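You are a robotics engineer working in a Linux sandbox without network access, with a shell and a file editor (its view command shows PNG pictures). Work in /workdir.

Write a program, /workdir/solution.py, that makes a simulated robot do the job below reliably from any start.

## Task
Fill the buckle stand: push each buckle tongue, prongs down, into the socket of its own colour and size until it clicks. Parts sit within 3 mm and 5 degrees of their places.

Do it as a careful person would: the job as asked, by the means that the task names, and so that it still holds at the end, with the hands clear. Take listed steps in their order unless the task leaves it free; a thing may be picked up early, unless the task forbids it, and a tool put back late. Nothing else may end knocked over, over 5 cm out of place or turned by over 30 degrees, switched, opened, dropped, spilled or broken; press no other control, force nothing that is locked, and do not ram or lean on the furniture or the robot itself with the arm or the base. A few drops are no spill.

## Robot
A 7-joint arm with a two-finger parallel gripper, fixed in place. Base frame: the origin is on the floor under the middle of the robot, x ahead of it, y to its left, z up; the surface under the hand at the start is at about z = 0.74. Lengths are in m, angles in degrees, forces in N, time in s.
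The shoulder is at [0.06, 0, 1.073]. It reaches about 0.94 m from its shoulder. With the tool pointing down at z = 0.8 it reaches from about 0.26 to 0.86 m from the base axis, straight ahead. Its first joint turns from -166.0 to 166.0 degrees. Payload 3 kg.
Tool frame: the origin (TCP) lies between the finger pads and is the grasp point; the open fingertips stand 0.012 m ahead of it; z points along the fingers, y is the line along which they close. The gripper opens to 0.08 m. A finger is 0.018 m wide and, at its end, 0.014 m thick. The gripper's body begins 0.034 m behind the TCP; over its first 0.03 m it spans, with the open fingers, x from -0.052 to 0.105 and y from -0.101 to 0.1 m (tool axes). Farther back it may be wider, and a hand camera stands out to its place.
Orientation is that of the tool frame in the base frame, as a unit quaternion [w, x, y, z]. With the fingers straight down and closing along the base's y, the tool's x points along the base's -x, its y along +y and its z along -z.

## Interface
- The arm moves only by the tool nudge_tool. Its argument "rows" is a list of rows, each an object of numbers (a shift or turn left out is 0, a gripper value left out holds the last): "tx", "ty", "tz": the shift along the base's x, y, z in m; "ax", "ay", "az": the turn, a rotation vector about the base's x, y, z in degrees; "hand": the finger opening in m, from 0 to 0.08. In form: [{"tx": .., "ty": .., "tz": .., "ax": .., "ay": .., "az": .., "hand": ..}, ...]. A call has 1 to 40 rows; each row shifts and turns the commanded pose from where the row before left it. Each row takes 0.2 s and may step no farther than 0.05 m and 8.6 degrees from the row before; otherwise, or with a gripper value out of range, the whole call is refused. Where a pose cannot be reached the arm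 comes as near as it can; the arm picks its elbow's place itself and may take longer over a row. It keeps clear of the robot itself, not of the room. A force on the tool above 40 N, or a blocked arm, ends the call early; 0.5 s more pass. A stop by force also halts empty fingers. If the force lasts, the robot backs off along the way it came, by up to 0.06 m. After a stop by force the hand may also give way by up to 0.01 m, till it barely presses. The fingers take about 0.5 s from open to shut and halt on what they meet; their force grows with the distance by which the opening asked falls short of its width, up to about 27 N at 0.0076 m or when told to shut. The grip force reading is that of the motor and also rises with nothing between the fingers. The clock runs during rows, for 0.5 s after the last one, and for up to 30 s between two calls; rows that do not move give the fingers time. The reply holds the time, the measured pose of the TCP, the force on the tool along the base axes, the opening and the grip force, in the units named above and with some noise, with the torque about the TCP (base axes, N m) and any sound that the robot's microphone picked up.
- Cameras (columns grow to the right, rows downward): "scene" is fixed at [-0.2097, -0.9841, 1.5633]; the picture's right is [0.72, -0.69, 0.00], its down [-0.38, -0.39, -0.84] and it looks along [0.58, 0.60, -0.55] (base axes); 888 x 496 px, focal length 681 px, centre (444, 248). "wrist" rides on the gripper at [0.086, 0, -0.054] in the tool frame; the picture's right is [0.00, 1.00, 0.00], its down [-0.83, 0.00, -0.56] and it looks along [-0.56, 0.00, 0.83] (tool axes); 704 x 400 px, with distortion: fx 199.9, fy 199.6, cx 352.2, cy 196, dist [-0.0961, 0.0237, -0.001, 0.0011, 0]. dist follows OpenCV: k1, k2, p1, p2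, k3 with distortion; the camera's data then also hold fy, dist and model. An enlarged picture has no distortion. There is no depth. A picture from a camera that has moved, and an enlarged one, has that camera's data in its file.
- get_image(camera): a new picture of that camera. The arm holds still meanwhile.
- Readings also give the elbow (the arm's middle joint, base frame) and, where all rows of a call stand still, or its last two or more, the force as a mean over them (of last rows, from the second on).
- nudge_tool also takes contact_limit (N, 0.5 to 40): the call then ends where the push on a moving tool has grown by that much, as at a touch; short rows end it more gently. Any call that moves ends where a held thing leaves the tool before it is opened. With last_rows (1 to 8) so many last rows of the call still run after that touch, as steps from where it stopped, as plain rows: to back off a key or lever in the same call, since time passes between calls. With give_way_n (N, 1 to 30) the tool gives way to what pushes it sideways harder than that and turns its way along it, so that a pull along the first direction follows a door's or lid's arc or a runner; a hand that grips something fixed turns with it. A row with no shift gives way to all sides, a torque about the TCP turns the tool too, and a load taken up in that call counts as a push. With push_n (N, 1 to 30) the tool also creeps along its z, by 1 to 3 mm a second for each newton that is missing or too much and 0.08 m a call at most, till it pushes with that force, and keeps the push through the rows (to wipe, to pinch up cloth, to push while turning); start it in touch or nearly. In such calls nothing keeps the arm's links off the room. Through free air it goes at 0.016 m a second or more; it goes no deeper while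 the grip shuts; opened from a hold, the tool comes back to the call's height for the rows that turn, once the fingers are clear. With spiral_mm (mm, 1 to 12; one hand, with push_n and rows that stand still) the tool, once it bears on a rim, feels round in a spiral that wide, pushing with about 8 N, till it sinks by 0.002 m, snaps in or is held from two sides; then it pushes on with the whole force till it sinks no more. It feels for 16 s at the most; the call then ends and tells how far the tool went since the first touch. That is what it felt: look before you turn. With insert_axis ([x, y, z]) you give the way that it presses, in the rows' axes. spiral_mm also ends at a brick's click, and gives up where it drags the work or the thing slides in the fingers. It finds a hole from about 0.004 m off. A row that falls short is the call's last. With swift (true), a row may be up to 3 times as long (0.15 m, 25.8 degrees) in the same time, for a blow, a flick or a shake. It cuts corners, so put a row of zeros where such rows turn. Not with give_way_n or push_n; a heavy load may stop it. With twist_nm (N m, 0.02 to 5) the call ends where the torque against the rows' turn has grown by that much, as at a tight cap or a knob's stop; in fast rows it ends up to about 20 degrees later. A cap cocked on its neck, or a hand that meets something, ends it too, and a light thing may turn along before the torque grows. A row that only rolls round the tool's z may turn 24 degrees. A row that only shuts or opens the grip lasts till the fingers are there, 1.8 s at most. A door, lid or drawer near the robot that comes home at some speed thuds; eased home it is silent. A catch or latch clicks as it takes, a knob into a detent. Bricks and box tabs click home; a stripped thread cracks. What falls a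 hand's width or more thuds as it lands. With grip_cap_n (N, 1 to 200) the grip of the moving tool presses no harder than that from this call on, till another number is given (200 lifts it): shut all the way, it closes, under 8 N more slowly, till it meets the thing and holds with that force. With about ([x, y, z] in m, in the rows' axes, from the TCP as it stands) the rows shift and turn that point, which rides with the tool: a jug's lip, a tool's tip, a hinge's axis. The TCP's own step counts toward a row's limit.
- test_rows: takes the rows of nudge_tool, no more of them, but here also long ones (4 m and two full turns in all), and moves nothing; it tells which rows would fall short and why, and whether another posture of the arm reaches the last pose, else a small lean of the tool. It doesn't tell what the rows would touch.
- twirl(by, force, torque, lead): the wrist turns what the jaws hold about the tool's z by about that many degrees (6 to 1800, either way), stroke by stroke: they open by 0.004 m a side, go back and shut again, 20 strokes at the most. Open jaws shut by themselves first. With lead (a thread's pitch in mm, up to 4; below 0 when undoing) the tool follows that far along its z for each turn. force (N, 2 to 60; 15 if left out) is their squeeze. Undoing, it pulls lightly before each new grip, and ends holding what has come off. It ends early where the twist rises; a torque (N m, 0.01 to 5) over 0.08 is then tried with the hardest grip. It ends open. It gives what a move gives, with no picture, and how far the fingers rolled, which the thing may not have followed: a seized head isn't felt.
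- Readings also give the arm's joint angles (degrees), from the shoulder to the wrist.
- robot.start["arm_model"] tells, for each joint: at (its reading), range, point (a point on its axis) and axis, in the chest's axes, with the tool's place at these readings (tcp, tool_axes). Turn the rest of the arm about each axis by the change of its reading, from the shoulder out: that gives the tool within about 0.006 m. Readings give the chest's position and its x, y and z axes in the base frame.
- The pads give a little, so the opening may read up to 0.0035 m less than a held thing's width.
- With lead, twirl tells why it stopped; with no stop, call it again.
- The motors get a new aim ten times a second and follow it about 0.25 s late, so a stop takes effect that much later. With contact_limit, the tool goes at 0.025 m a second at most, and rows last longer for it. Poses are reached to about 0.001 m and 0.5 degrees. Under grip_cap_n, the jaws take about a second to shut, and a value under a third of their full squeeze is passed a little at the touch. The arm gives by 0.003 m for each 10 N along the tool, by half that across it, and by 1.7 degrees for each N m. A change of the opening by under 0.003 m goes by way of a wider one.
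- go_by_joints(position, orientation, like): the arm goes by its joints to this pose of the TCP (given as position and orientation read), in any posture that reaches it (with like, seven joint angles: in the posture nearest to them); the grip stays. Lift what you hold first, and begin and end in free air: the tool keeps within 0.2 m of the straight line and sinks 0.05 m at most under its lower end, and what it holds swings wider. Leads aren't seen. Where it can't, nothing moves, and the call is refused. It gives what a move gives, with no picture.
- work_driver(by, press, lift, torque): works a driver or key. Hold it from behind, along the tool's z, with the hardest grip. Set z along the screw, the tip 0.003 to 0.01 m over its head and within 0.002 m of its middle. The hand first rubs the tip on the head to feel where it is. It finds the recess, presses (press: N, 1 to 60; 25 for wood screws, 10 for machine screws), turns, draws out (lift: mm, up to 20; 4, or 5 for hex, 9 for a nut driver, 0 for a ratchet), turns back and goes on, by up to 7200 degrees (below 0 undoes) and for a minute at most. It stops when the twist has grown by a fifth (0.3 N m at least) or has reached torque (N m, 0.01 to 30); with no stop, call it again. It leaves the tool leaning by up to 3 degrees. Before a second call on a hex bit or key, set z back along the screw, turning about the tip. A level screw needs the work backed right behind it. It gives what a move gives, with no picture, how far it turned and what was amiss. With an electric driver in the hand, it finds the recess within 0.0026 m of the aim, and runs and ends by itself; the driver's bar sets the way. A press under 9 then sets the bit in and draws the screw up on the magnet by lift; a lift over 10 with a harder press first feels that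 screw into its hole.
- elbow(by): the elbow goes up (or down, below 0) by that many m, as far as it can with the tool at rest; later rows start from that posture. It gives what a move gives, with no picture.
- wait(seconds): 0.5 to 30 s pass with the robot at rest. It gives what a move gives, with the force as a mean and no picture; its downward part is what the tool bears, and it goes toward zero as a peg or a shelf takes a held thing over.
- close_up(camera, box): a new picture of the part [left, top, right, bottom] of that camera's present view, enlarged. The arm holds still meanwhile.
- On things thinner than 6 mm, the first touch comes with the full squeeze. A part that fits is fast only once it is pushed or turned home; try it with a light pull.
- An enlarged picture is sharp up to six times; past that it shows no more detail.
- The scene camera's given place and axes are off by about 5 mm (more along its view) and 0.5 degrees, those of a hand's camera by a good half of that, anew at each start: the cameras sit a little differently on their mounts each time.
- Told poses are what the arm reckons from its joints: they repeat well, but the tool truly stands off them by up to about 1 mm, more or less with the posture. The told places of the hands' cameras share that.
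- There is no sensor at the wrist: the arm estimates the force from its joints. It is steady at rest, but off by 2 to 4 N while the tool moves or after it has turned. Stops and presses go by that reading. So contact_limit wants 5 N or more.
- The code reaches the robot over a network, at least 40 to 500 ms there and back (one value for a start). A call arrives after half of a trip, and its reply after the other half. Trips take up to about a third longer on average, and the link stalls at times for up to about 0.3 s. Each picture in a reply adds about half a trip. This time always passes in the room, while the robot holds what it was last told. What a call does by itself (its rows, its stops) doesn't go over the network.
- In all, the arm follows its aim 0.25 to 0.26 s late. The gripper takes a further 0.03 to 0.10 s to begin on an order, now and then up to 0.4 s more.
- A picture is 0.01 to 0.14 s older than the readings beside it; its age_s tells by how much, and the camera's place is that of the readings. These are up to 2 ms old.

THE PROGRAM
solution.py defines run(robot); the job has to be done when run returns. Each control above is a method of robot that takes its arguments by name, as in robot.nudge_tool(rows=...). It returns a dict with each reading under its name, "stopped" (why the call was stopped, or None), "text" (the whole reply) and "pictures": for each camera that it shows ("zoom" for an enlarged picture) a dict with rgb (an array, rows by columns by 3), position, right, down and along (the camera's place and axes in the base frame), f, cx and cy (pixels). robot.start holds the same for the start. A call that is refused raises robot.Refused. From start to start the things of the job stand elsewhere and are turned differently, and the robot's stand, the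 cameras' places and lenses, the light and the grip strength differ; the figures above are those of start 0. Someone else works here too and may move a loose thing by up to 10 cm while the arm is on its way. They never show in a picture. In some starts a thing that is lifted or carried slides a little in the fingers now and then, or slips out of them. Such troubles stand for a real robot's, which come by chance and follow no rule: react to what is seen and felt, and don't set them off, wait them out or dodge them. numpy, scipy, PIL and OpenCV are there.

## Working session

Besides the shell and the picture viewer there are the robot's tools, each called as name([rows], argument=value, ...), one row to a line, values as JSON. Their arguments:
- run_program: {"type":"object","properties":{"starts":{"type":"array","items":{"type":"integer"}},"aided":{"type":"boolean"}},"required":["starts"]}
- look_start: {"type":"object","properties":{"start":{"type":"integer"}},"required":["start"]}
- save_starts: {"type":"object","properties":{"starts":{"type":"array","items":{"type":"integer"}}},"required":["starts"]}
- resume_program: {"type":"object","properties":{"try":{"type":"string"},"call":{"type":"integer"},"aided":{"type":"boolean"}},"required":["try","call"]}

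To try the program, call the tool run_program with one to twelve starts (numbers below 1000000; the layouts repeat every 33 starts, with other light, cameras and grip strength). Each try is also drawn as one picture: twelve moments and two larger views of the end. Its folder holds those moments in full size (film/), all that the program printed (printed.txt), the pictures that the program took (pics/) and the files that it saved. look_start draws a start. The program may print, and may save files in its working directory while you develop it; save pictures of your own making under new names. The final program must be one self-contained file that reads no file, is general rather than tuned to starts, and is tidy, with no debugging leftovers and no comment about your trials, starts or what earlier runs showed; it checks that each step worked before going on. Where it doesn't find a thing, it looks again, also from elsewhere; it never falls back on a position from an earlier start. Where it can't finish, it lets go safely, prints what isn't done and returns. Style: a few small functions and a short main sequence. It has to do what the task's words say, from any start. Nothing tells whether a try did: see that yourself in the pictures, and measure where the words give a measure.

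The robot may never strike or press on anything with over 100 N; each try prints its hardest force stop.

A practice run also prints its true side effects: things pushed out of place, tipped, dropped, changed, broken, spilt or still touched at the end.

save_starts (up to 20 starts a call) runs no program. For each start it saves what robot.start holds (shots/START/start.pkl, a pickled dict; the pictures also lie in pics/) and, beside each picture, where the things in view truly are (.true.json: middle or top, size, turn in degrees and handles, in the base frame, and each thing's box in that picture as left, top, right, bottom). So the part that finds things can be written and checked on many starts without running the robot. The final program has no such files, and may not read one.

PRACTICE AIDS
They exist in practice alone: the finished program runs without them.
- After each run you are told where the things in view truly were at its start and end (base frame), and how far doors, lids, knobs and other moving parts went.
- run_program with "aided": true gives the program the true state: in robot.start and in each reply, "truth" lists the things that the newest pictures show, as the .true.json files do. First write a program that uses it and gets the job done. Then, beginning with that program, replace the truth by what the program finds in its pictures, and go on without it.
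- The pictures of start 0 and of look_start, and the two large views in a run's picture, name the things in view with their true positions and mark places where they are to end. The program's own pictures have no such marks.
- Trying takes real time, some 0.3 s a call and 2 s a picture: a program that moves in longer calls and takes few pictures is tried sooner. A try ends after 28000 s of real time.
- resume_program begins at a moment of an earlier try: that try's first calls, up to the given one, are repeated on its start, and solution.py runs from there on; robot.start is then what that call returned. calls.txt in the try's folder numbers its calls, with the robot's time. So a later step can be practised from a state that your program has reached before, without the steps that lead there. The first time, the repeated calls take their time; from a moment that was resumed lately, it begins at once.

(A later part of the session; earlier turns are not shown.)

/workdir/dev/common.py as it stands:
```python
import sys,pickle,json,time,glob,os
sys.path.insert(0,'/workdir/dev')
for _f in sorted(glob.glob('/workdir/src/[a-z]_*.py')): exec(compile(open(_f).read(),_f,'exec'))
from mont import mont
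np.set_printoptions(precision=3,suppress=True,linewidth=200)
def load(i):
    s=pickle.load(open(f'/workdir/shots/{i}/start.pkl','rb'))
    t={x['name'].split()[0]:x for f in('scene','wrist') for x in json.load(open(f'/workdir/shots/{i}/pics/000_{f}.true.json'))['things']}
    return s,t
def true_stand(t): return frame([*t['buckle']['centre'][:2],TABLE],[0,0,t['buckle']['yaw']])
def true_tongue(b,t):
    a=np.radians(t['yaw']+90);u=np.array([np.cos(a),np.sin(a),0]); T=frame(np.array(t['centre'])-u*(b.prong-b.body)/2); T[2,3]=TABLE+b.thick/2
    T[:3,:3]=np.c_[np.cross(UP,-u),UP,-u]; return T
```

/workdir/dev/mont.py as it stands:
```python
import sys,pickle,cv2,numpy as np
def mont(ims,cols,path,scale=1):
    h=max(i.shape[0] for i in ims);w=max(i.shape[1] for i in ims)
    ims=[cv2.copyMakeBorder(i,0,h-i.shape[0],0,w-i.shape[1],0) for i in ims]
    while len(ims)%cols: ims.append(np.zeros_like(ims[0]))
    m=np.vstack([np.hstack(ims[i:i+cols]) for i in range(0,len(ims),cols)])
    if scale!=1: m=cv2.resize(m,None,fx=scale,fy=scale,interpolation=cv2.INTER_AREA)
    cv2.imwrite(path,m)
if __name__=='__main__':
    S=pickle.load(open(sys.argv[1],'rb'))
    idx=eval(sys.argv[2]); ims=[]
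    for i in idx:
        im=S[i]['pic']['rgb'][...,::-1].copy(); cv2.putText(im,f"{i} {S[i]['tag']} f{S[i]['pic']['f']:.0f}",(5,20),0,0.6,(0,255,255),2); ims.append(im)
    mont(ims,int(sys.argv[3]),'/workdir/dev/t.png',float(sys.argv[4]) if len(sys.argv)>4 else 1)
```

```bash
cd /workdir && cat src/f_job.py dev/hook.py dev/show.py dev/pt.sh
```

```text
# ---------------------------------------------------------------- looking round

def find_fixtures(arm):
    """The stand and the leaflet.  If they aren't seen, the arm swings out of the way and it looks again."""
    home = arm.joints
    for swing, camera in itertools.product((0, 30, -30), ('scene', 'wrist')):
        if abs(arm.joints[0] - home[0] - swing) > 5:
            arm.swing(home + np.eye(7)[0] * swing)
        view = arm.look(camera)
        stand, score = stand_fit(view, [stand_guess(view)])
        if score > 0.5:
            stand, _ = stand_fit(arm.look(camera, apply(stand, stand_shape().corners)), [stand])
            leaflet = leaflet_guess(view, stand @ frame(turn=UP * 180 * (stand[:3, 1] @ stand[:3, 3] < 0)))
            if leaflet is not None:
                return camera, view.pose, stand, leaflet
    raise Trouble('the stand and its leaflet were not found')


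def lookout(arm, room, across, turn):
    """Go where the hand camera overlooks the table in front of the stand."""
    tool = room.leaflet @ frame((across, -0.16, 0.2), UP * (turn - 90)) @ frame(turn=(180, 0, 0))
    arm.travel(room, arm.model.postures(tool))


def survey(arm):
    """Find the stand, the leaflet and the tongues, and true up both cameras on the stand."""
    camera, eye, seen, leaflet = find_fixtures(arm)
    room, sightings = Room(level(seen), level(leaflet)), []
    for across, turn in ((-0.05, -50), (0, 0), (0.05, 50)):
        lookout(arm, room, across, turn)
        view = arm.look('wrist', apply(room.stand, stand_shape().corners))
        stand, score = stand_fit(view, [room.stand, stand_guess(view)])
        if score > 0.6:
            sightings.append((view.pose, stand))
    if not sightings:
        raise Trouble('the hand camera does not see the stand')
    arm.offsets['wrist'], room.stand = camera_offset(sightings)
    room.leaflet = level(room.stand @ inv(seen) @ leaflet)
    if camera == 'scene':
        arm.offsets['scene'] = inv(eye) @ room.stand @ inv(seen) @ eye
    for camera in ('wrist', 'scene'):
        spot_tongues(arm, room, camera)
    return room


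def spot_tongues(arm, room, camera, wanted=None):
    """Look once, and measure the wanted tongue and any that lies where none was known.  Returns whether it was seen."""
    view, found = arm.look(camera), False
    for buckle in [b for b in BUCKLES if b not in room.filled]:
        hidden = [apply(room.leaflet, LEAFLET), apply(room.stand, buckle.column(False))]
        if buckle.colour == 'black':
            hidden += [apply(room.stand, BASE)] + [apply(arm.pose, tip) for tip in fingertips(arm.gap)]
        known = apply(room.loose[buckle], buckle.middle) if buckle in room.loose else room.stand[:3, 3]
        places = [place for place, area in view.patches(buckle.colour, TABLE + buckle.thick / 2, hidden)
                  if 0.15 < area / buckle.width / (buckle.body + buckle.prong) < 3 and room.on_table(place)]
        for place in sorted(places, key=lambda place: norm(place - known))[:3]:
            if buckle is not wanted and buckle in room.loose and norm(place - known) < 0.02:
                break
            pose, score = tongue_guess(arm.look(camera, place + box((-40, 40), (-40, 40), (0,))), buckle, place)
            if score > 0.5:
                room.loose[buckle], found = pose, found or buckle is wanted
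                room.seen_table.append(apply(pose, buckle.tongue.corners))
                break
    return found


def find_tongue(arm, room, buckle):
    """Measure where a tongue lies, looking from other places if need be."""
    if any(spot_tongues(arm, room, camera, buckle) for camera in ('wrist', 'scene')):
        return
    arm.grip(0.08)
    for across, turn in ((0, 0), (-0.2, 30), (0.2, -30), (-0.2, -60), (0.2, 60)):
        with contextlib.suppress(Trouble):
            lookout(arm, room, across, turn)
            if any(spot_tongues(arm, room, camera, buckle) for camera in ('wrist', 'scene')):
                return
    raise Trouble('the tongue was not found')


def measure_held(arm, buckle):
    """Measure the tongue's pose in the hand, where it may have slid or turned between the pads."""
    view = arm.look('wrist', apply(arm.pose @ arm.held, buckle.tongue.corners * 1.15))
    fits = []
    for turn, x, z in itertools.product((0, 15, -15, 30, -30), (0, 0.007, -0.007), (0, 0.007, -0.007)):
        guess = arm.pose @ frame((x, 0, z), (0, turn, 0)) @ arm.held
        fits.append(fit(view, buckle.tongue, guess, (4, 4, 4, 6, 3, 3), view.pixels(guess[:3, 3], 3 * MM)))
        if best(fits)[1] > 0.75:
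            break
    pose, score = best(fits)
    if score < 0.5:
        raise Trouble('it cannot be made out in the hand')
    arm.held = inv(arm.pose) @ pose


def measure_stand(arm, room, buckle):
    """Measure the stand around one socket."""
    view = arm.look('wrist', apply(room.stand, box((-100, 100), (-30, 30), (20, 80)) + buckle.mouth * (1, 0, 0)))
    reach = view.pixels(apply(room.stand, buckle.mouth), 2.5 * MM)
    pose, score = fit(view, stand_shape(room.filled, base=False), room.stand, (3, 3, 1.5, 0.1, 0.1, 0.7), reach)
    if score < 0.5:
        raise Trouble('the stand is not where it was')
    room.stand = pose


# ---------------------------------------------------------------- the job

def pick(arm, room, buckle):
    """Pick a tongue up, once it has been seen from right above to lie where the grasp was planned."""
    find_tongue(arm, room, buckle)
    for _ in range(5):
        planned = room.loose[buckle]
        tool, opening, postures = plan_pick(arm.model, room, buckle)
        if abs(arm.gap - min(opening, 0.08)) > 0.003:
            arm.grip(opening)
        arm.travel(room, postures)
        find_tongue(arm, room, buckle)
        change = level(room.loose[buckle] @ inv(planned), 0)
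        if near(change @ tool, tool, 0.003, 4) and near(raised(tool, LIFT), arm.pose, 0.005, 3):
            break
    else:
        raise Trouble('the tongue keeps moving')
    tool = change @ tool
    arm.move(raised(tool, 0.025))
    if not arm.move(tool, 0.004, contact_limit=8) and not near(arm.pose, tool, 0.003, 3):
        raise Trouble('the hand touched something on its way down')
    arm.grip(0)
    if arm.gap < 0.006:
        raise Trouble('the fingers shut on nothing')
    place = apply(room.loose[buckle], buckle.middle)
    pose, score = tongue_guess(arm.look('wrist', place + box((-35, 35), (-35, 35), (0,))), buckle, place)
    arm.held = inv(arm.pose) @ (pose if score > 0.5 else room.loose[buckle])
    arm.move(raised(tool, LIFT))
    measure_held(arm, buckle)


def let_go(arm, room, buckle):
    """Lay a held tongue down where it is easy to pick up, and lift the empty hand clear."""
    if arm.held is not None:
        opening = arm.gap + PLAY
        tool, postures = plan_lay_down(arm.model, room, buckle, arm.held, opening)
        arm.travel(room, postures, buckle)
        arm.move(raised(tool, 0.012))
        arm.move(raised(tool, -0.003), 0.002, contact_limit=6)
        room.loose[buckle] = arm.pose @ arm.held
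        arm.grip(opening)
    if arm.pose[2, 3] < TABLE + LIFT:
        if arm.gap < buckle.width + 0.005:
            arm.grip(buckle.width + 0.012)
        arm.move(raised(arm.pose, LIFT))


def align(arm, room, buckle):
    """Bring the prongs just above the socket.  Returns the tool pose at which the tongue is home."""
    for _ in range(5):
        measure_held(arm, buckle)
        measure_stand(arm, room, buckle)
        if not suits_socket(arm.held):
            raise Trouble('the tongue has turned in the fingers')
        home = room.seat(buckle, arm.held) @ inv(arm.held)
        hover = raised(home, buckle.prong + 0.006)
        if near(arm.pose, hover, 0.002, 1.5):
            return home
        arm.move(hover)
    raise Trouble('the tongue does not settle over its socket')


def enter(arm, room, buckle, home):
    """Feel the prongs into the socket's mouth."""
    for aside in (0, 0.8, -0.8, 1.6, -1.6):
        line = frame(room.stand[:3, 1] * aside * MM) @ home
        arm.move(raised(line, buckle.prong + 0.003))
        arm.move(raised(line, buckle.prong - 0.012), 0.002, contact_limit=7)
        if arm.pose[2, 3] < home[2, 3] + buckle.prong - 0.006:
            return line
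    raise Trouble('the prongs do not go in')


def press(arm, line):
    """Push the tongue down by stages.  Returns whether it clicked."""
    for depth in np.arange(0.002, 0.02, 0.004):
        arm.move(raised(line, -depth), 0.003, contact_limit=25)
        if 'snap' in arm.sound or 'click' in arm.sound:
            return True
        if arm.force[2] > 28:
            break
    return False


def insert(arm, room, buckle):
    """Put the held tongue into its socket until it clicks, and draw the hand back."""
    arm.travel(room, socket_approaches(arm.model, room, buckle, arm.held), buckle)
    home = align(arm, room, buckle)
    try:
        if not press(arm, enter(arm, room, buckle, home)):
            raise Trouble('there was no click')
    except Trouble:
        arm.move(raised(home, buckle.prong + 0.015), 0.005, contact_limit=10)
        raise
    arm.move(arm.pose)
    arm.grip(buckle.width + 0.008)
    room.filled.append(buckle)
    del room.loose[buckle]
    arm.move(frame(-0.05 * home[:3, 2]) @ arm.pose)


def fill(arm, room, buckle, attempts):
    """Bring one tongue into its socket, by way of a better place on the table if need be."""
    for _ in range(attempts):
        if buckle not in room.filled:
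            try:
                pick(arm, room, buckle)
                if socket_approaches(arm.model, room, buckle, arm.held):
                    insert(arm, room, buckle)
            except Trouble as trouble:
                print(f'{buckle.colour} tongue: {trouble}')
            let_go(arm, room, buckle)


def run(robot):
    arm, filled = Arm(robot), []
    try:
        room = survey(arm)
        filled = room.filled
        for buckle in BUCKLES:
            fill(arm, room, buckle, 4)
        lookout(arm, room, 0, 0)
    except Trouble as trouble:
        print(f'Stopped: {trouble}')
    missing = [buckle.colour for buckle in BUCKLES if buckle not in filled]
    print(f"Not done: the tongues in {', '.join(missing)} are not home." if missing else 'All five tongues are home.')


# ======== development hook
import pickle, sys, time, traceback
np.set_printoptions(precision=4, suppress=True, linewidth=220)
SHOTS, TRUTH, NCALL, ROOM = [], {}, [0], [None]
_call, _look, _fit, _run, _tg, _mh = Arm.call, Arm.look, fit, run, tongue_guess, measure_held
def _who(n=2): 
    f=sys._getframe(n); names=[]
    while f and f.f_code.co_name not in('run','_run','fill'):
        if f.f_code.co_name[0] not in '<_': names.append(f.f_code.co_name[:6])
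        f=f.f_back
    return '/'.join(names[::-1])
def _true_tongue(b,t):
    a=np.radians(t['yaw']+90);u=np.array([np.cos(a),np.sin(a),0]); T=frame(np.array(t['centre'])-u*(b.prong-b.body)/2); T[:3,:3]=np.c_[np.cross(UP,-u),UP,-u]; return T
class _Spy:
    def __init__(s,real): s.real,s.Refused,s.start,s.last=real,real.Refused,real.start,None
    def __getattr__(s,n):
        def f(**k):
            NCALL[0]+=1; s.last=None; r=s.last=getattr(s.real,n)(**k)
            for t in r.get('truth') or []: TRUTH[t['name'].split()[0]]=t
            return r
        return f
def _rel(arm):
    if arm.held is None or 'insert' not in _who() or 'travel' in _who(): return ''
    R=ROOM[0]; T=arm.pose@arm.held; b=min(BUCKLES,key=lambda b:norm(apply(R.stand,b.mouth)-T[:3,3])); tip=apply(inv(R.stand)@T,UP*-b.prong)-b.mouth; sg=np.sign(R.stand[:3,1]@R.leaflet[:3,1])
    return f"TIP {(tip*1e3*[1,sg,1]).round(1)} sh {(tip[2]+b.prong)*1e3:.1f} Fy {arm.force@R.stand[:3,1]*sg:.1f}"
def _c(self, control, aim, **a):
    try: return _call(self, control, aim, **a)
    finally:
        r=self.robot.last
        if r is None: print(NCALL[0],'REFUSED',control,a)
        else:
            what=(f"{len(a['rows'])}x"+str({k:round(v,4) for k,v in a['rows'][0].items() if abs(v)>(5e-5 if k[0]=='t' else .05) or k=='hand'})+str({k:v for k,v in a.items() if k!='rows'} or '')).replace("'",'').replace(': ','') if 'rows' in a else str(np.round(a.get('like',0)).astype(int))
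            extra=[l for l in r['text'].split('\n') if l.split(':')[0] not in('clock','position','orientation','contact_force','torque','finger_gap','grip_force','joint angles','elbow','chest position','chest axes','mean force') and 'joints allow' not in l]
            print(' '.join(f"{NCALL[0]:3d} t{r['clock']:.0f} {_who()} {what} p{self.pose[:3,3]} e{((self.pose-aim)[:3,3]*1e3).round(1)} F{self.force} g{self.gap} q{self.joints.round().astype(int)}".split()),(r['stopped'] or '')[:110],_rel(self),[e for e in extra if e!=r['stopped']] or '')
def _l(self, camera, points=None):
    v=_look(self, camera, points); v.shot=dict(tag=f'{NCALL[0]} {camera} {_who()}',pic={**v.picture,'rgb':cv2.imencode('.png',v.picture['rgb'])[1]},offset=self.offsets[camera],fits=[],T=self.pose,held=self.held,gap=self.gap,truth=dict(TRUTH),points=points); SHOTS.append(v.shot); return v
def _name(shape): return next((b.colour for b in BUCKLES if b.tongue is shape),'stand')
def _f(view, shape, pose, free, reach=12):
    P,s=_fit(view, shape, pose, free, reach)
    if 'tongue_guess' not in (sys._getframe(1).f_code.co_qualname):
        view.shot['fits'].append((_name(shape),P,s,pose)); D=inv(pose)@P
        if len(view.shot['fits'])<4 and (reach<view.pixels(P[:3,3],.0045) or _name(shape)!='stand'): print(f"   {view.shot['tag']} fit {_name(shape)} {s:.2f} moved {(D[:3,3]*1e3).round(1)} {turn_between(np.eye(4),D).round(1)}")
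    return P,s
def _t(view,b,place):
    P,s=_tg(view,b,place); view.shot['fits'].append((b.colour,P,s,place)); t=TRUTH.get(b.colour)
    print(f"   {view.shot['tag']} guess {b.colour} {s:.2f} at {apply(P,b.middle)} up {P[2,:3].round(2)} yaw {np.degrees(np.arctan2(-P[1,2],-P[0,2]))-90:.1f}", f"true {t['centre']} {t['yaw']} {t['tilt']}" if t else '')
    return P,s
def _m(arm,b):
    _mh(arm,b); H=arm.held; f=SHOTS[-1]['fits']
    print(f"   held {(H[:3,3]*1e3).round(1)} lean {np.degrees(np.arctan2(-H[2,2],-H[0,2])):.1f} x {H[:3,0].round(3)} tries {len(f)} best {max(x[2] for x in f):.2f}")
Arm.call, Arm.look, fit, tongue_guess, measure_held = _c, _l, _f, _t, _m
_survey=survey
def survey(arm):
    room=ROOM[0]=_survey(arm); o=arm.offsets
    print('SURVEY wrist',(o['wrist'][:3,3]*1e3).round(1),turn_between(np.eye(4),o['wrist']).round(2),'stand',room.stand[:3,3],turn_between(np.eye(4),room.stand).round(1),'leaflet',room.leaflet[:3,3],'true',TRUTH.get('buckle'),[b.colour for b in room.loose]); pickle.dump((room.stand,room.leaflet,o),open('room.pkl','wb')); return room
def run(robot):
    try: _run(_Spy(robot))
    except Exception: traceback.print_exc(file=sys.stdout)
    finally: pickle.dump(SHOTS,open('shots.pkl','wb'))
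exec(open('/workdir/dev/common.py').read())
def shots(run):
    S=pickle.load(open(glob.glob(f'/workdir/runs/{run}*')[0]+'/shots.pkl','rb'))
    for s in S: s['pic']['rgb']=cv2.imdecode(s['pic']['rgb'],1)
    return {int(s['tag'].split()[0]):s for s in S}
BK={b.colour:b for b in BUCKLES}
def drawfit(v,shape,pose,im,sc):
    ids,px,n,off,w=v.edges(shape,pose,2.5)
    for p,o,ww in zip(px*sc-.5,off,w):
        cv2.circle(im,(int(p[0]*8),int(p[1]*8)),8,(0,255,255) if ww>.2 and abs(o)<1.5 else ((255,0,255) if ww>.2 else (255,255,255)),-1,cv2.LINE_AA,3)
if __name__=='__main__':
    S=shots(sys.argv[1]); ims=[]; sc=float(sys.argv[4]) if len(sys.argv)>4 else 1
    for i in eval(sys.argv[2]):
        if i not in S: continue
        s=S[i]; v=View(s['pic'],s['offset']); k=704*sc/s['pic']['rgb'].shape[1]; im=cv2.resize(s['pic']['rgb'][...,::-1],None,fx=k,fy=k,interpolation=cv2.INTER_CUBIC); score=0
        if s['fits']:
            name,P,score,_=max(s['fits'],key=lambda f:f[2]); drawfit(v,stand_shape() if name=='stand' else BK[name].tongue,P,im,k)
        cv2.putText(im,f"{s['tag'][:60]} {score:.2f}",(5,16),0,0.5,(0,0,0),3); cv2.putText(im,f"{s['tag'][:60]} {score:.2f}",(5,16),0,0.5,(0,255,255),1); ims.append(im)
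    mont(ims,int(sys.argv[3]),'/workdir/dev/t.png')
cd /workdir; export OMP_NUM_THREADS=1 OPENBLAS_NUM_THREADS=1
(python dev/plantest.py "range(0,33,2)" > /tmp/p0.txt 2>&1 &  python dev/plantest.py "range(1,33,2)" > /tmp/p1.txt 2>&1; wait); sort -n -s /tmp/p0.txt /tmp/p1.txt | sed 's/\.[] ]/ /g;s/  */ /g' > /tmp/p.txt; grep -c LAY /tmp/p.txt; grep -c FAIL /tmp/p.txt; grep -E "FAIL|Error|line" /tmp/p.txt
```

```bash
cd /workdir && cat dev/common.py dev/plantest.py dev/t6.py dev/t5.py; cat /tmp/p.txt | head -60
```

```text
import sys,pickle,json,time,glob,os
sys.path.insert(0,'/workdir/dev')
for _f in sorted(glob.glob('/workdir/src/[a-z]_*.py')): exec(compile(open(_f).read(),_f,'exec'))
from mont import mont
np.set_printoptions(precision=3,suppress=True,linewidth=200)
def load(i):
    s=pickle.load(open(f'/workdir/shots/{i}/start.pkl','rb'))
    t={x['name'].split()[0]:x for f in('scene','wrist') for x in json.load(open(f'/workdir/shots/{i}/pics/000_{f}.true.json'))['things']}
    return s,t
def true_stand(t): return frame([*t['buckle']['centre'][:2],TABLE],[0,0,t['buckle']['yaw']])
def true_tongue(b,t):
    a=np.radians(t['yaw']+90);u=np.array([np.cos(a),np.sin(a),0]); T=frame(np.array(t['centre'])-u*(b.prong-b.body)/2); T[2,3]=TABLE+b.thick/2
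    T[:3,:3]=np.c_[np.cross(UP,-u),UP,-u]; return T
exec(open('/workdir/dev/common.py').read())
res=pickle.load(open('dev/leaflets.pkl','rb'))
def desc(path,k,q):
    P=k.forward(path)[0][:,:3,3]; return f"n{len(path)} h{P[:,2].max()-TABLE:.2f} dq{np.abs(path[-1]-q).max():.0f}"
for i in eval(sys.argv[1]):
    s,t=load(i); k=Kinematics(s); room=Room(true_stand(t),res[i]); q=np.array(s['joint angles'])
    for b in BUCKLES: room.loose[b]=true_tongue(b,t[b.colour]); room.seen_table.append(apply(room.loose[b],b.tongue.corners))
    for b in BUCKLES:
        out=[];t0=time.time()
        try:
            for rep in range(3):
                tool,op,post=plan_pick(k,room,b); held=inv(tool)@room.loose[b]
                path=route(k,room,q,post,hand_spheres(.08)); out.append(f"pick sk{np.degrees(np.arccos(min(1,abs(held[1,0])))):.0f} op{op*1000:.0f} cl{room.clearance(b,.1)(descent(tool,op))*1000:.0f} {np.degrees(np.arcsin(tool[2,0])):.0f} {desc(path,k,q)} q{path[-1].round()}"); q=path[-1]
                hand=np.vstack([hand_spheres(op),[*apply(held,b.middle),0.035]])
                post=socket_approaches(k,room,b,held)
                if post: break
                lay=plan_lay_down(k,room,b,held,op)
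                path=route(k,room,q,lay[1],hand,b); out.append(f"LAY {norm((lay[0]-tool)[:3,3]):.2f} {desc(path,k,q)}"); q=path[-1]; room.loose[b]=lay[0]@held
            path=route(k,room,q,post,hand,b); out.append(f"ins({len(post)}) {desc(path,k,q)} q{path[-1].round()}"); q=path[-1]
        except Trouble as e: out.append('FAIL '+str(e))
        del room.loose[b]; room.filled.append(b)
        print(i,b.colour,'%.1fs'%(time.time()-t0),' | '.join(out),flush=True)
exec(open('/workdir/dev/show.py').read().split("if __name__")[0])
s,t=load(4); k=Kinematics(s)
print(np.round(s['arm_model']['range']).tolist())
def seg(p,a,b): u=np.clip((p-a)@(b-a)/((b-a)@(b-a)),0,1); return norm(p-a-u[:,None]*(b-a),axis=1)
for tag,q in [('ok',[19,16,-50,149,103,38,-29]),('ok',[67,25,-69,151,126,24,-61]),('ok',[95,49,-72,147,148,22,-93]),('ok',[69,13,-38,154,-100,30,-19]),('ok',[75,15,-53,151,-28,31,-45]),('ok',[88,40,-76,150,150,26,-109]),('ok',[30,-3,-58,152,130,14,-59]),('asked',[64,-8,-79,147,142,-13,-95]),('stuck',[62,-10,-75,150,129,-13,-81]),('ref',[89.5,20.5,-80,148.8,147,-19.5,-130.7]),('ref2',[26,10,-47,147,122,5,-42]),('start0',[25.7,-35.4,0,152.5,0,62.9,25.8])]:
    q=np.array([q],float); P,pts,ax=k.forward(q); sp=k.spheres(q,hand_spheres(.04))[0]; sp=sp[sp[:,3]<0.1][:-2]; sh=pts[0,1]
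    col=seg(sp[:,:3],sh*[1,1,0],sh)-sp[:,3]; up=seg(sp[:,:3],sh,pts[0,3])-sp[:,3]; bul=seg(sp[:,:3],sh-ax[0,1]*.07,sh+ax[0,1]*.07)-sp[:,3]
    print(tag,q[0],'col %.3f up %.3f bulge %.3f'%(col.min(),up.min(),bul.min()),'wrist',pts[0,5],'elbow',pts[0,3],'tcp',P[0,:3,3])
# tongue height error against distance
for run in ('011_start0','011_start1','011_start4'):
    out=[]
    for i,s in shots(run).items():
        if s['fits'] and np.shape(s['fits'][0][3])==(3,) and 'wrist' in s['tag'] and s['fits'][0][2]>.6:
            c,P,sc,_=s['fits'][0]; b=BK[c]; v=View(s['pic'],s['offset']); d=apply(P,b.middle)-v.pose[:3,3]
            if -d[2]/norm(d)<.7: continue
            P,sc=fit(v,b.tongue,P,(8,8,8,.2,3,.2),5); out.append((round(-d[2],2),c[:3],round((apply(P,b.middle)[2]-TABLE-b.thick/2)*1e3,1)))
    print(run,[(float(a),b,float(c)) for a,b,c in sorted(out)])
exec(open('/workdir/dev/show.py').read().split("if __name__")[0])
ims=[]
for run in sys.argv[1:]:
  for i,s in shots(run).items():
    if s['fits'] and np.shape(s['fits'][0][3])==(3,):
        c,P0,s0,place=s['fits'][0]; t=s['truth'].get(c); b=BK[c]
        if s0>0.85 or not t: continue
        far=norm(np.array(t['centre'])-place)>0.04
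        if far and i%5: continue
        v=View(s['pic'],s['offset']); t0=time.time(); P,sc=tongue_guess(v,b,place)
        e=norm(apply(P,b.middle)-t['centre'])*1e3; dy=(np.degrees(np.arctan2(-P[1,2],-P[0,2]))-90-t['yaw']+180)%360-180
        print(i,c,'FAR' if far else '','%.2f -> %.2f err %.1f %.1f up %.0f  %.1fs'%(s0,sc,e,dy,P[2,1],time.time()-t0),end=' | ')
        if not far and sc<0.7:
            im=s['pic']['rgb'][...,::-1].copy(); drawfit(v,b.tongue,P,im,1); cv2.putText(im,f"{s['tag']} {sc:.2f}",(5,16),0,.6,(0,255,255),2); ims.append(im)
if ims: mont(ims[:12],3,'dev/t.png',0.9)
0 orange 0.5s pick sk0 op46 cl46 45 n5 h0.28 dq78 q[-52 38 -3 108 74 46 48 | ins(2) n5 h0.12 dq192 q[ 5 16 -23 137 134 23 -144 
0 green 0.4s pick sk0 op51 cl104 45 n7 h0.12 dq279 q[ -1 22 7 136 -145 26 -21 | ins(3) n7 h0.13 dq269 q[ -9 17 -15 134 124 23 -140 
0 red 0.4s pick sk0 op58 cl13 38 n7 h0.13 dq187 q[ -82 64 35 87 -63 7 -161 | ins(4) n7 h0.14 dq185 q[ -54 19 21 131 122 25 -151 
0 blue 0.5s pick sk0 op64 cl33 45 n7 h0.14 dq194 q[-21 37 21 113 96 18 43 | ins(6) n7 h0.18 dq172 q[ -54 23 19 124 97 19 -129 
0 black 0.5s pick sk0 op76 cl106 45 n4 h0.12 dq144 q[-58 23 17 135 136 23 15 | ins(5) n4 h0.15 dq133 q[ -62 27 21 116 80 21 -118 
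1 orange 1.9s pick sk90 op65 cl23 45 n5 h0.25 dq166 q[ 15 71 -11 56 -43 18 -110 | LAY 0.23 n4 h0.11 dq72 | pick sk0 op46 cl34 45 n5 h0.07 dq192 q[ 6 37 -2 110 77 44 47 | ins(5) n5 h0.12 dq170 q[ 33 33 -11 110 114 17 -122 
1 green 0.5s pick sk0 op51 cl58 45 n5 h0.11 dq164 q[ 88 32 -40 133 150 29 41 | ins(6) n5 h0.13 dq162 q[ 50 32 -24 114 121 19 -121 
1 red 0.4s pick sk0 op58 cl89 45 n5 h0.12 dq181 q[ 9 47 -5 93 81 38 61 | ins(5) n7 h0.14 dq181 q[ 60 31 -28 115 127 16 -121 
1 blue 0.4s pick sk0 op64 cl24 45 n9 h0.14 dq258 q[ 25 42 26 109 -131 22 -55 | ins(3) n6 h0.14 dq148 q[ -24 45 54 117 -130 16 93 
1 black 0.4s pick sk0 op76 cl100 45 n6 h0.13 dq226 q[-10 31 30 127 96 21 33 | ins(3) n4 h0.15 dq144 q[ 87 34 -40 116 134 10 -111 
2 orange 0.4s pick sk0 op46 cl106 45 n3 h0.21 dq119 q[-95 36 -10 114 86 44 46 | ins(2) n5 h0.12 dq183 q[ 12 22 -62 144 150 24 -137 
2 green 0.5s pick sk0 op51 cl60 38 n5 h0.11 dq186 q[ 34 29 -65 157 152 32 49 | ins(2) n6 h0.13 dq205 q[ -16 12 -45 147 153 31 -156 
2 red 1.9s pick sk75 op79 cl50 45 n8 h0.13 dq236 q[-98 73 8 47 45 57 79 | LAY 0.22 n4 h0.11 dq47 | pick sk0 op58 cl70 45 n2 h0.07 dq62 q[-91 33 -7 119 95 38 43 | ins(2) n7 h0.14 dq188 q[ -42 12 -25 140 135 21 -145 
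2 blue 0.4s pick sk0 op64 cl11 38 n5 h0.12 dq181 q[-30 23 -9 134 125 21 36 | ins(1) n7 h0.14 dq186 q[ -68 11 -10 140 130 30 -151 
2 black 0.4s pick sk0 op76 cl106 45 n5 h0.13 dq163 q[-53 11 -20 156 154 34 13 | ins(6) n4 h0.15 dq143 q[ -71 15 -11 132 107 25 -130 
3 orange 0.4s pick sk0 op46 cl106 45 n3 h0.21 dq85 q[-52 32 -3 119 72 49 40 | ins(5) n5 h0.12 dq167 q[ -13 27 -10 119 105 26 -127 
3 green 0.4s pick sk0 op51 cl81 45 n5 h0.11 dq184 q[ 74 42 -61 145 152 39 57 | ins(6) n5 h0.13 dq188 q[ -6 23 -11 124 112 24 -131 
3 red 0.4s pick sk0 op58 cl56 45 n3 h0.11 dq114 q[ -12 61 -32 92 -1 -7 -138 | ins(4) n6 h0.14 dq122 q[ 3 20 -14 128 121 21 -135 
3 blue 1.1s pick sk90 op71 cl48 45 n7 h0.18 dq171 q[ 26 46 -4 93 -49 61 -48 | LAY 0.04 n1 h0.07 dq31 | pick sk0 op64 cl43 45 n3 h0.07 dq81 q[ 20 32 -2 120 -99 31 -41 | ins(2) n8 h0.14 dq231 q[ 19 17 -22 131 131 19 -138 
3 black 0.4s pick sk0 op76 cl106 45 n5 h0.13 dq168 q[-36 24 6 132 111 30 30 | ins(2) n7 h0.15 dq164 q[ 50 18 -44 134 139 17 -134 
4 orange 0.4s pick sk0 op46 cl106 45 n3 h0.23 dq73 q[-61 31 -5 120 63 56 35 | ins(3) n4 h0.12 dq158 q[ 97 51 -73 148 149 24 -91 
4 green 0.4s pick sk0 op51 cl106 45 n8 h0.12 dq284 q[ 68 13 -34 155 -135 30 -6 | ins(2) n8 h0.13 dq286 q[ 90 43 -76 151 150 26 -106 
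4 red 0.4s pick sk0 op58 cl39 45 n6 h0.13 dq154 q[-39 36 -4 113 98 32 47 | ins(2) n7 h0.14 dq180 q[ 76 24 -78 150 153 23 -132 
4 blue 0.4s pick sk0 op64 cl85 45 n3 h0.11 dq83 q[ 91 61 -49 128 69 -4 -163 | ins(2) n5 h0.14 dq83 q[ 26 5 -43 147 153 18 -157 
4 black 0.4s pick sk0 op76 cl96 45 n5 h0.13 dq166 q[ -2 7 -11 162 151 36 9 | ins(2) n4 h0.15 dq157 q[ -13 4 -14 146 135 18 -148 
5 orange 0.4s pick sk0 op46 cl44 45 n6 h0.26 dq76 q[ 5 61 3 67 48 66 60 | ins(3) n7 h0.16 dq160 q[ 109 45 -50 116 140 11 -100 
5 green 0.4s pick sk0 op51 cl67 45 n5 h0.11 dq195 q[ 99 42 -34 114 -55 25 -56 | ins(3) n5 h0.13 dq196 q[ 102 40 -48 118 140 13 -109 
5 red 0.4s pick sk0 op58 cl29 45 n4 h0.11 dq149 q[ 35 35 -15 116 133 22 41 | ins(2) n4 h0.14 dq157 q[ 90 34 -43 120 138 14 -117 
5 blue 0.4s pick sk0 op64 cl34 45 n7 h0.14 dq165 q[ 78 69 -28 67 -26 17 -107 | ins(2) n6 h0.22 dq160 q[ 75 29 -35 120 133 15 -122 
5 black 0.4s pick sk0 op76 cl88 45 n7 h0.13 dq276 q[ -2 29 33 133 -143 30 -37 | ins(5) n4 h0.15 dq121 q[ -30 44 53 116 -128 7 85 
6 orange 0.4s pick sk0 op46 cl25 45 n3 h0.25 dq73 q[ 0 51 -4 87 68 49 60 | ins(3) n7 h0.12 dq198 q[ 48 20 -16 130 126 22 -139 
6 green 0.4s pick sk0 op51 cl106 38 n5 h0.11 dq181 q[ 99 26 -47 145 148 25 43 | ins(2) n5 h0.13 dq189 q[ 31 20 -7 129 126 30 -146 
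6 red 0.4s pick sk0 op58 cl49 45 n7 h0.12 dq244 q[ 2 74 -4 48 61 34 98 | ins(5) n8 h0.14 dq225 q[ 30 24 -10 122 106 25 -127 
6 blue 1.2s pick sk0 op64 cl26 38 n5 h0.22 dq113 q[ 49 59 -3 65 -7 93 -14 | LAY 0.07 n1 h0.07 dq24 | pick sk0 op64 cl26 45 n4 h0.07 dq138 q[ 53 27 -7 128 126 27 32 | ins(5) n6 h0.14 dq153 q[ 23 27 -9 116 95 29 -121 
6 black 0.4s pick sk0 op76 cl106 45 n4 h0.12 dq154 q[ 23 28 -16 127 138 26 33 | ins(4) n4 h0.15 dq146 q[ 12 32 -4 107 82 31 -113 
7 orange 0.4s pick sk0 op46 cl81 45 n4 h0.23 dq129 q[ 39 31 -9 121 129 24 36 | ins(3) n4 h0.12 dq142 q[ 131 42 -56 125 146 15 -106 
7 green 0.4s pick sk0 op51 cl56 45 n7 h0.12 dq260 q[ 102 27 -21 130 -114 22 -26 | ins(2) n7 h0.13 dq259 q[ 123 36 -54 127 145 17 -115 
7 red 0.5s pick sk0 op58 cl8 38 n7 h0.13 dq196 q[ 20 55 8 89 -50 -1 -143 | ins(2) n8 h0.18 dq204 q[ 121 34 -60 133 154 28 -128 
7 blue 0.4s pick sk0 op64 cl80 45 n6 h0.12 dq204 q[105 56 -19 83 125 1 76 | ins(2) n8 h0.18 dq205 q[ 91 24 -38 128 137 18 -129 
7 black 0.4s pick sk0 op76 cl89 45 n7 h0.13 dq250 q[ 74 19 -8 143 -113 33 -23 | ins(3) n6 h0.15 dq238 q[ 72 21 -28 126 125 18 -127 
8 orange 0.4s pick sk0 op46 cl106 45 n5 h0.22 dq80 q[-12 31 -0 121 80 43 41 | ins(2) n5 h0.12 dq169 q[ 120 28 -63 142 151 23 -128 
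8 green 0.4s pick sk0 op51 cl47 45 n3 h0.10 dq81 q[ 132 59 -48 133 70 -6 -161 | ins(2) n4 h0.13 dq78 q[ 101 19 -54 141 148 22 -139 
8 red 0.4s pick sk0 op58 cl48 45 n9 h0.13 dq270 q[ -8 44 13 100 -123 17 -55 | ins(2) n9 h0.14 dq263 q[ 71 14 -33 139 140 20 -144 
8 blue 0.5s pick sk0 op64 cl45 45 n9 h0.14 dq243 q[ 81 40 -20 109 -103 14 -42 | ins(2) n8 h0.18 dq230 q[ 49 13 -18 136 128 21 -140 
8 black 0.4s pick sk0 op76 cl106 45 n5 h0.13 dq164 q[ 33 20 -17 141 144 30 24 | ins(5) n4 h0.15 dq156 q[ 34 15 -11 132 112 23 -132 
9 orange 0.4s pick sk0 op46 cl106 45 n6 h0.22 dq97 q[-18 36 -4 112 69 51 43 | ins(2) n5 h0.12 dq197 q[ 58 7 -24 149 141 24 -154 
9 green 0.5s pick sk0 op51 cl106 38 n8 h0.12 dq292 q[ -31 31 73 165 -151 38 -49 | ins(3) n10 h0.17 dq286 q[ 30 7 -7 149 135 33 -158 
9 red 0.4s pick sk0 op58 cl48 45 n6 h0.12 dq216 q[ 1 45 -5 97 84 37 58 | ins(3) n8 h0.14 dq201 q[ 21 10 -1 142 117 25 -143 
9 blue 0.5s pick sk0 op64 cl14 38 n7 h0.14 dq199 q[ 56 35 -4 114 101 20 56 | ins(5) n8 h0.18 dq202 q[ 6 13 4 138 112 34 -146 
9 black 0.5s pick sk0 op76 cl73 38 n5 h0.13 dq194 q[ 70 29 -50 143 147 26 48 | ins(7) n7 h0.15 dq184 q[ 28 19 -26 130 103 44 -136 
10 orange 0.4s pick sk0 op46 cl82 45 n3 h0.20 dq64 q[-11 48 2 89 46 67 45 | ins(4) n5 h0.12 dq184 q[ 46 20 -15 130 124 23 -138 
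10 green 0.4s pick sk0 op51 cl55 45 n4 h0.11 dq158 q[ 46 17 -10 146 137 32 20 | ins(5) n4 h0.13 dq153 q[ 37 21 -11 127 114 24 -133 
10 red 0.4s pick sk0 op58 cl8 50 n5 h0.12 dq197 q[ 7 54 -2 83 91 29 63 | ins(5) n7 h0.14 dq180 q[ 31 25 -9 121 93 23 -116 
10 blue 0.5s pick sk0 op64 cl47 45 n7 h0.14 dq178 q[ 75 48 -24 98 133 13 62 | ins(4) n7 h0.18 dq182 q[ 23 28 -9 115 93 30 -120 
10 black 0.4s pick sk0 op76 cl106 45 n4 h0.12 dq151 q[ 49 25 -31 138 149 29 31 | ins(4) n4 h0.15 dq143 q[ 13 33 -4 105 80 32 -112 
11 orange 0.5s pick sk0 op46 cl106 45 n5 h0.23 dq127 q[ 27 36 -10 112 128 20 43 | ins(6) n6 h0.16 dq96 q[123 51 -45 114 106 -6 -44 
11 green 0.6s pick sk0 op51 cl50 38 n3 h0.10 dq104 q[128 36 -52 138 148 23 60 | ins(4) n4 h0.13 dq129 q[136 63 -62 119 142 6 -69 
11 red 1.6s pick sk90 op72 cl57 45 n6 h0.13 dq145 q[22 64 -3 64 64 46 76 | LAY 0.25 n4 h0.11 dq42 | pick sk0 op58 cl73 45 n3 h0.07 dq99 q[ 33 26 -12 131 134 27 30 | ins(4) n5 h0.18 dq111 q[126 48 -58 123 137 6 -81 
11 blue 1.1s pick sk90 op71 cl36 38 n6 h0.14 dq159 q[ 84 68 -10 51 -22 84 -50 | LAY 0.12 n4 h0.11 dq43 | pick sk0 op64 cl87 45 n3 h0.07 dq93 q[ 61 30 11 124 -125 27 -36 | ins(3) n4 h0.14 dq160 q[ 73 19 -25 127 -148 9 -196 
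11 black 0.4s pick sk0 op76 cl99 45 n5 h0.13 dq181 q[ 39 17 6 145 -150 29 -15 | ins(3) n8 h0.15 dq294 q[ 116 36 -64 133 144 14 -108 
```

```bash
cd /workdir && cut -c1-260 runs/011_start4/printed.txt | tail -70; ls runs/011_start4; tail -8 runs/011_start4/calls.txt | cut -c1-400
```

```text
49 t64 insert/press/move 2x{tz-0.002}{contact_limit25} p[0.5771 0.0123 0.8198] e[0.3 0.1 7. ] F[ 3.9 -1.1 21.5] g0.0276 q[ 82 59 -63 136 149 26 -89]  TIP [ -0.3   1.3 -23.4] sh 1.0 Fy 4.0 ['heard: snap']
50 t65 insert/move 1x{tx0.0003, ty0.0001, tz0.007, ax0.0794, ay-0.2692, az0.1873} p[0.5774 0.0122 0.82 ] e[ 0.3 -0.1 0.2] F[ 1.4 -0.6 5.4] g0.0276 q[ 82 59 -63 136 149 26 -89]  TIP [ -0.2   1.6 -23.2] sh 1.2 Fy 1.5 
51 t66 insert/grip 1x{hand0.036} p[0.5774 0.0123 0.8199] e[0.3 0. 0.1] F[ 1.2 -1.5 -0.1] g0.0354 q[ 82 59 -63 136 149 26 -88]   
52 t68 insert/move 2x{tx-0.017, ty0.0031, tz0.018, ay0.0529} p[0.5429 0.0188 0.856 ] e[-0.2 0.2 0.3] F[ 1. -0.8 0.8] g0.0354 q[ 90 53 -70 143 146 23 -89]   
   55 scene pick/find_t/spot_t guess green 0.96 at [0.4295 0.1721 0.7443] up [ 0.  1. -0.] yaw -94.6 true [0.427, 0.169, 0.746] -95.0 90
56 t71 pick/grip 1x{hand0.051} p[0.5431 0.0188 0.8551] e[ 0. 0.2 -0.6] F[ 0.4 -0.6 0.8] g0.0506 q[ 90 53 -69 143 147 24 -89]   
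57 t73 pick/travel/swing [ 91 46 -68 145 111 23 -79] p[0.5263 0.0382 0.849 ] e[-0.1 0.1 0.4] F[ 0. -1.2 -2.3] g0.0506 q[ 90 44 -68 144 111 21 -80]   
58 t75 pick/travel/swing [ 89 37 -67 147 76 23 -68] p[0.5102 0.0577 0.8425] e[ 0.4 0.2 -0.1] F[-0.6 -1.4 -0.3] g0.0506 q[ 89 36 -66 147 75 22 -68]   
59 t77 pick/travel/swing [ 86 29 -65 147 41 25 -58] p[0.4936 0.0769 0.8365] e[ 0.3 0.1 -0.1] F[-1.5 -0.1 0.7] g0.0506 q[ 85 27 -64 148 37 24 -56]   
60 t79 pick/travel/swing [ 82 23 -59 147 5 28 -48] p[0.4768 0.0961 0.8302] e[ 0.1 -0.1 -0.3] F[-1.9 -1.1 0.2] g0.0506 q[ 80 22 -58 147 3 28 -46]   
61 t80 pick/travel/swing [ 78 20 -52 148 -30 30 -37] p[0.4604 0.1153 0.8247] e[ 0.2 -0.3 0.2] F[-2.2 -2. 0.2] g0.0506 q[ 75 19 -50 148 -32 30 -36]   
62 t82 pick/travel/swing [ 74 17 -45 150 -65 30 -27] p[0.4434 0.1343 0.8183] e[-0.3 -0.6 -0.1] F[-2.6 -1.4 -1.6] g0.0506 q[ 74 17 -45 150 -65 30 -27]   
63 t84 pick/travel/swing [ 71 15 -39 153 -100 29 -17] p[0.427 0.1547 0.8124] e[-0.1 0.4 0. ] F[-1.7 0.6 -2.7] g0.0506 q[ 68 14 -37 153 -100 30 -17]   
64 t86 pick/travel/swing [ 67 13 -34 155 -135 30 -6] p[0.4108 0.1735 0.8063] e[ 0.2 -0.1 -0. ] F[-2.6 -0.3 -2.5] g0.0506 q[ 67 14 -34 155 -136 30 -6]   
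   66 wrist pick/find_t/spot_t guess green 0.95 at [0.4272 0.1691 0.7444] up [-0.  1. -0.] yaw -94.7 true [0.427, 0.169, 0.746] -95.0 90
67 t88 pick/move 1x{tx-0.0015, tz-0.025} p[0.4089 0.1737 0.7812] e[-0.2 0. -0.1] F[-2.8 -0.1 -2.9] g0.0506 q[ 66 19 -30 153 -138 31 1]   
68 t91 pick/move 7x{tz-0.0036}{contact_limit8} p[0.4091 0.1736 0.7564] e[-0. -0.1 0.1] F[ 1.1 0.3 -0.3] g0.0506 q[ 64 25 -27 151 -140 32 6]   
69 t92 pick/grip 1x{hand0.0} p[0.409 0.1735 0.7563] e[-0.1 -0.2 -0. ] F[ 1. 0.3 -0.5] g0.0324 q[ 64 25 -27 151 -140 32 6]   
   70 wrist pick guess green 0.91 at [0.4282 0.1725 0.7453] up [-0.  1.  0.] yaw -93.8 true [0.428, 0.172, 0.746] -94.0 90
71 t94 pick/move 2x{tz0.025} p[0.4092 0.1738 0.806 ] e[ 0.1 0.1 -0.3] F[ 0.2 -0.6 1. ] g0.0324 q[ 66 13 -32 155 -135 30 -6]   
   72 wrist pick/measur fit green 0.83 moved [-0.  0. -0.] [-0.8 -0.  -0.2]
   held [ 4.1 -2.  20. ] lean 45.7 x [0.009 1.    0.01 ] tries 1 best 0.83
73 t97 insert/travel/swing [ 69 13 -38 154 -100 30 -19] p[0.4211 0.1477 0.8133] e[ 0.1 -0.2 -0.4] F[-0.1 2. -1.1] g0.0324 q[ 65 12 -34 154 -100 31 -19]   
74 t99 insert/travel/swing [ 72 14 -45 152 -64 31 -32] p[0.4331 0.1223 0.8214] e[ 0. -0.1 0.1] F[ 0.2 -0.7 0.7] g0.0324 q[ 74 14 -46 152 -64 30 -32]   
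75 t101 insert/travel/swing [ 75 15 -53 151 -28 31 -45] p[0.445 0.0969 0.8286] e[-0.1 0. -0.3] F[ 0.9 1.2 -0.3] g0.0324 q[ 74 15 -52 151 -30 31 -44]   
76 t103 insert/travel/swing [ 79 16 -62 151 7 30 -58] p[0.4569 0.0715 0.8366] e[-0.3 0.2 0.1] F[1.9 1. 1.7] g0.0324 q[ 76 15 -59 151 3 30 -55]   
77 t105 insert/travel/swing [ 83 19 -70 152 43 27 -70] p[0.4694 0.0457 0.8438] e[ 0.2 -0.1 -0.3] F[1.5 0.4 0.7] g0.0324 q[ 81 17 -68 152 38 26 -67]   
78 t106 insert/travel/swing [ 88 25 -74 152 79 24 -83] p[0.4807 0.0198 0.8518] e[-0.6 -0.4 0.1] F[ 1.3 -0.1 2.1] g0.0324 q[ 86 22 -72 153 76 21 -82]   
79 t108 insert/travel/swing [ 89 33 -75 151 115 24 -96] p[ 0.4935 -0.0056 0.8595] e[ 0.2 -0.3 0.2] F[2.2 1.4 1.5] g0.0324 q[ 89 33 -75 151 114 24 -96]   
80 t110 insert/travel/swing [ 88 40 -76 150 150 26 -109] p[ 0.5049 -0.0309 0.8672] e[-0.5 -0. 0.3] F[ 1.1 -0.2 3.5] g0.0324 q[ 90 42 -76 151 149 27 -105]   
   81 wrist insert/align/measur fit green 0.89 moved [ 0.   0.2 -0. ] [-0.1 -0.   0.4]
   held [ 4.3 -2.  19.9] lean 45.9 x [0.014 1.    0.005] tries 1 best 0.89
   82 wrist insert/align/measur fit stand 0.76 moved [-0.3 -0.5  0.6] [ 0.  -0.   0.2]
83 t113 insert/align/move 3x{tx0.0206, ty-0.0028, tz-0.0028, az-0.0689} p[ 0.5671 -0.0395 0.8582] e[-0.1 -0.2 -0.3] F[2.4 1.2 2.8] g0.0324 q[ 76 46 -68 140 145 26 -101]  TIP [0.3 0.  5.7] sh 32.4 Fy 2.2 
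   84 wrist insert/align/measur fit green 0.89 moved [-0.   0.1 -0. ] [0.2 0.  0.1]
   held [ 4.3 -2.  19.8] lean 45.7 x [0.016 1.    0.004] tries 1 best 0.89
   85 wrist insert/align/measur fit stand 0.82 moved [ 0.2  0.1 -0.5] [ 0.   0.  -0.2]
86 t115 insert/enter/move 1x{tx0.0005, ty-0.0002, tz-0.0035, ay-0.1773, az-0.3857} p[ 0.5676 -0.0398 0.8545] e[-0.1 -0.3 -0.5] F[3.6 1.9 1.7] g0.0324 q[ 76 47 -67 140 145 26 -101]  TIP [ 0.5 -0.2  2.4] sh 29.2 Fy 3.3 
87 t117 insert/enter/move 8x{tz-0.0019}{contact_limit7} p[ 0.569 -0.0394 0.84 ] e[ 1.3 0.1 -0. ] F[ 2.9 -1.9 1.4] g0.0324 q[ 75 49 -66 139 148 28 -101]  TIP [ -0.1   1.3 -12. ] sh 14.7 Fy 3.2 
88 t119 insert/press/move 6x{tz-0.0028}{contact_limit25} p[ 0.5689 -0.0398 0.8265] e[ 1.2 -0.3 3.2] F[ 1.4 -1.1 8.7] g0.0324 q[ 74 52 -64 139 150 30 -102]  TIP [  0.2   1.5 -25.5] sh 1.3 Fy 1.6 ['heard: snap']
89 t120 insert/move 1x{tx0.0012, ty-0.0003, tz0.0032, ax-0.0972, ay-0.2931} p[ 0.5689 -0.0398 0.8265] e[0. 0. 0.] F[0.1 0.3 0. ] g0.0324 q[ 74 52 -64 139 150 30 -102]  TIP [  0.2   1.5 -25.5] sh 1.3 Fy 0.1 
90 t122 insert/grip 1x{hand0.041} p[ 0.5689 -0.0398 0.8265] e[0. 0. 0.] F[-0.9 -0.2 0.1] g0.0405 q[ 74 52 -64 139 150 30 -102]   
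91 t123 insert/move 2x{tx-0.0173, ty0.0027, tz0.0179, ax-0.0543} p[ 0.5342 -0.0342 0.8616] e[-0.2 0.3 -0.7] F[-0.7 -1.3 -2.1] g0.0405 q[ 83 45 -72 146 148 27 -103]   
   93 wrist pick/find_t/spot_t guess red 0.72 at [ 0.5707 -0.4146  0.7468] up [ 0.  1. -0.] yaw -88.4 true [0.571, -0.415, 0.747] -88.0 90
94 t125 pick/grip 1x{hand0.0581} p[ 0.5344 -0.0342 0.8615] e[ 0. 0.3 -0.8] F[-0.3 -1.1 -1.6] g0.0584 q[ 83 45 -72 146 148 27 -103]   
95 t127 pick/travel/swing [ 99 38 -80 158 148 18 -103] p[ 0.4342 -0.0363 0.8624] e[-0.5 -0.3 0.4] F[ 0.4 0.4 -0.4] g0.0584 q[100 40 -80 159 146 20 -99]   
96 t129 pick/travel/swing [ 65 21 -71 153 135 16 -65] p[ 0.4387 -0.1313 0.8481] e[ 0.2 -0.2 0. ] F[-0.4 -1.7 0.7] g0.0584 q[ 66 22 -71 153 134 16 -63]   
97 t131 pick/travel/swing [ 25 18 -49 147 123 22 -28] p[ 0.4421 -0.2267 0.8345] e[-0.3 -0.4 0.3] F[-0.6 -0.8 2.5] g0.0584 q[ 24 17 -48 147 122 21 -28]   
98 t133 pick/travel/swing [-10 22 -28 138 110 27 10] p[ 0.4459 -0.3218 0.8203] e[-0.3 -0.4 0. ] F[-0.1 -0.2 2.1] g0.0584 q[-11 21 -27 138 109 27 10]   
99 t135 pick/travel/swing [-42 28 -7 125 98 31 47] p[ 0.45 -0.4166 0.8061] e[-0.1 -0.1 -0.2] F[-1.3 0.2 3.1] g0.0584 q[-41 29 -8 125 98 31 48]   
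100 t136 pick/travel/swing [-39 36 -4 113 99 32 47] p[ 0.5504 -0.4152 0.8064] e[ 0.4 -0.1 0.1] F[-2. -2.2 5.4] g0.0584 q[-38 36 -5 113 98 32 48]   
   102 wrist pick/find_t/spot_t guess red 0.85 at [ 0.5708 -0.4155  0.7454] up [-0.  1. -0.] yaw -88.5 true [0.571, -0.415, 0.747] -88.0 90
   103 wrist pick/find_t/spot_t guess blue 0.38 at [ 0.7643 -0.7577  0.7635] up [-1.  0. -0.] yaw -164.0 true [0.606, 0.206, 0.747] -113.0 90
104 t140 pick/move 1x{tx-0.0004, ty0.0028, tz-0.025} p[ 0.5497 -0.4121 0.782 ] e[0. 0.3 0.7] F[-0.1 -1.2 3.8] g0.0584 q[-38 39 -5 112 102 32 44]   
105 t143 pick/move 7x{tz-0.0036}{contact_limit8} p[ 0.5497 -0.4122 0.7561] e[ 0. 0.2 -0.2] F[-1.4 -0.9 1.2] g0.0584 q[-39 43 -4 109 104 33 42]   
106 t144 pick/grip 1x{hand0.0} p[ 0.5498 -0.4124 0.7565] e[ 0.1 -0. 0.2] F[-1.3 -2. 0.8] g0.0396 q[-39 43 -4 109 104 33 42]   
   107 wrist pick guess red 0.96 at [ 0.5712 -0.4112  0.7458] up [-0.  1. -0.] yaw -88.7 true [0.571, -0.412, 0.747] -89.0 90
108 t147 pick/move 2x{tz0.025} p[ 0.5494 -0.412 0.8058] e[-0.3 0.4 -0.5] F[-0.2 1.2 -0.5] g0.0396 q[-38 36 -5 113 99 32 47]   
   109 wrist pick/measur fit red 0.95 moved [-0.   0.1 -0.1] [-0.9 -0.   0.1]
   held [ 5.3 -1.7 20.4] lean 45.6 x [-0.002  1.    -0.005] tries 1 best 0.95
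110 t149 insert/travel/swing [-41 22 -8 129 98 31 47] p[ 0.4489 -0.4134 0.8455] e[-0.4 -0.3 -0.3] F[-1.5 -0.2 0. ] g0.0396 q[-41 22 -9 129 98 32 47]   
111 t151 insert/travel/swing [-17 15 -25 139 109 27 12] p[ 0.4386 -0.3481 0.8596] e[-0.2 0.1 -0.1] F[-2.7 -1. -2.6] g0.0396 q[-18 15 -25 138 109 27 12]   
112 t152 insert/travel/swing [ 7 8 -42 147 119 22 -24] p[ 0.4278 -0.2831 0.8738] e[-0.5 0.1 0.3] F[-1.5 0.6 -1.6] g0.0396 q[ 6 8 -40 147 119 21 -24]   
113 t154 insert/travel/swing [ 33 -3 -61 152 131 13 -60] p[ 0.4181 -0.2183 0.8876] e[ 0.3 -0. 0.2] F[-1.3 0.1 -1.9] g0.0396 q[ 30 -3 -58 152 130 14 -59]   
114 t157 insert/travel/swing [ 64 -8 -79 147 142 -13 -95] p[ 0.4074 -0.1533 0.901 ] e[ 0.1 -0. -0.2] F[-1.7 0.2 -2.8] g0.0393 q[ 62 -10 -75 150 129 -13 -81]   
115 REFUSED go_by_joints {'position': [0.39682666624017254, -0.08832835724657928, 0.9150599089422666], 'orientation': [0.15519840560877285, 0.05652573185703784, 0.9584909775688163, -0.23240770738875222], 'like': [89.48311739976215, 20.47913935425906, -79.99377
red tongue: the robot refused: it found no way there; nothing moved
116 REFUSED go_by_joints {'position': [0.4300302394020078, -0.2264046031176995, 0.8693754888193129], 'orientation': [0.22803411428525866, 0.7218763170822803, 0.6458501880134682, 0.09885626030165545], 'like': [26.356749243414946, 10.22590886159211, -46.76468996
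Stopped: the robot refused: it found no way there; nothing moved
Not done: the tongues in red, blue, black are not home.
calls.txt
film
film.png
pics
printed.txt
room.pkl
shots.pkl
solution.py
107 144.6 s close_up
108 146.7 s nudge_tool
109 147.0 s close_up
110 148.8 s go_by_joints
111 150.7 s go_by_joints
112 152.5 s go_by_joints
113 154.3 s go_by_joints
114 156.7 s go_by_joints
```

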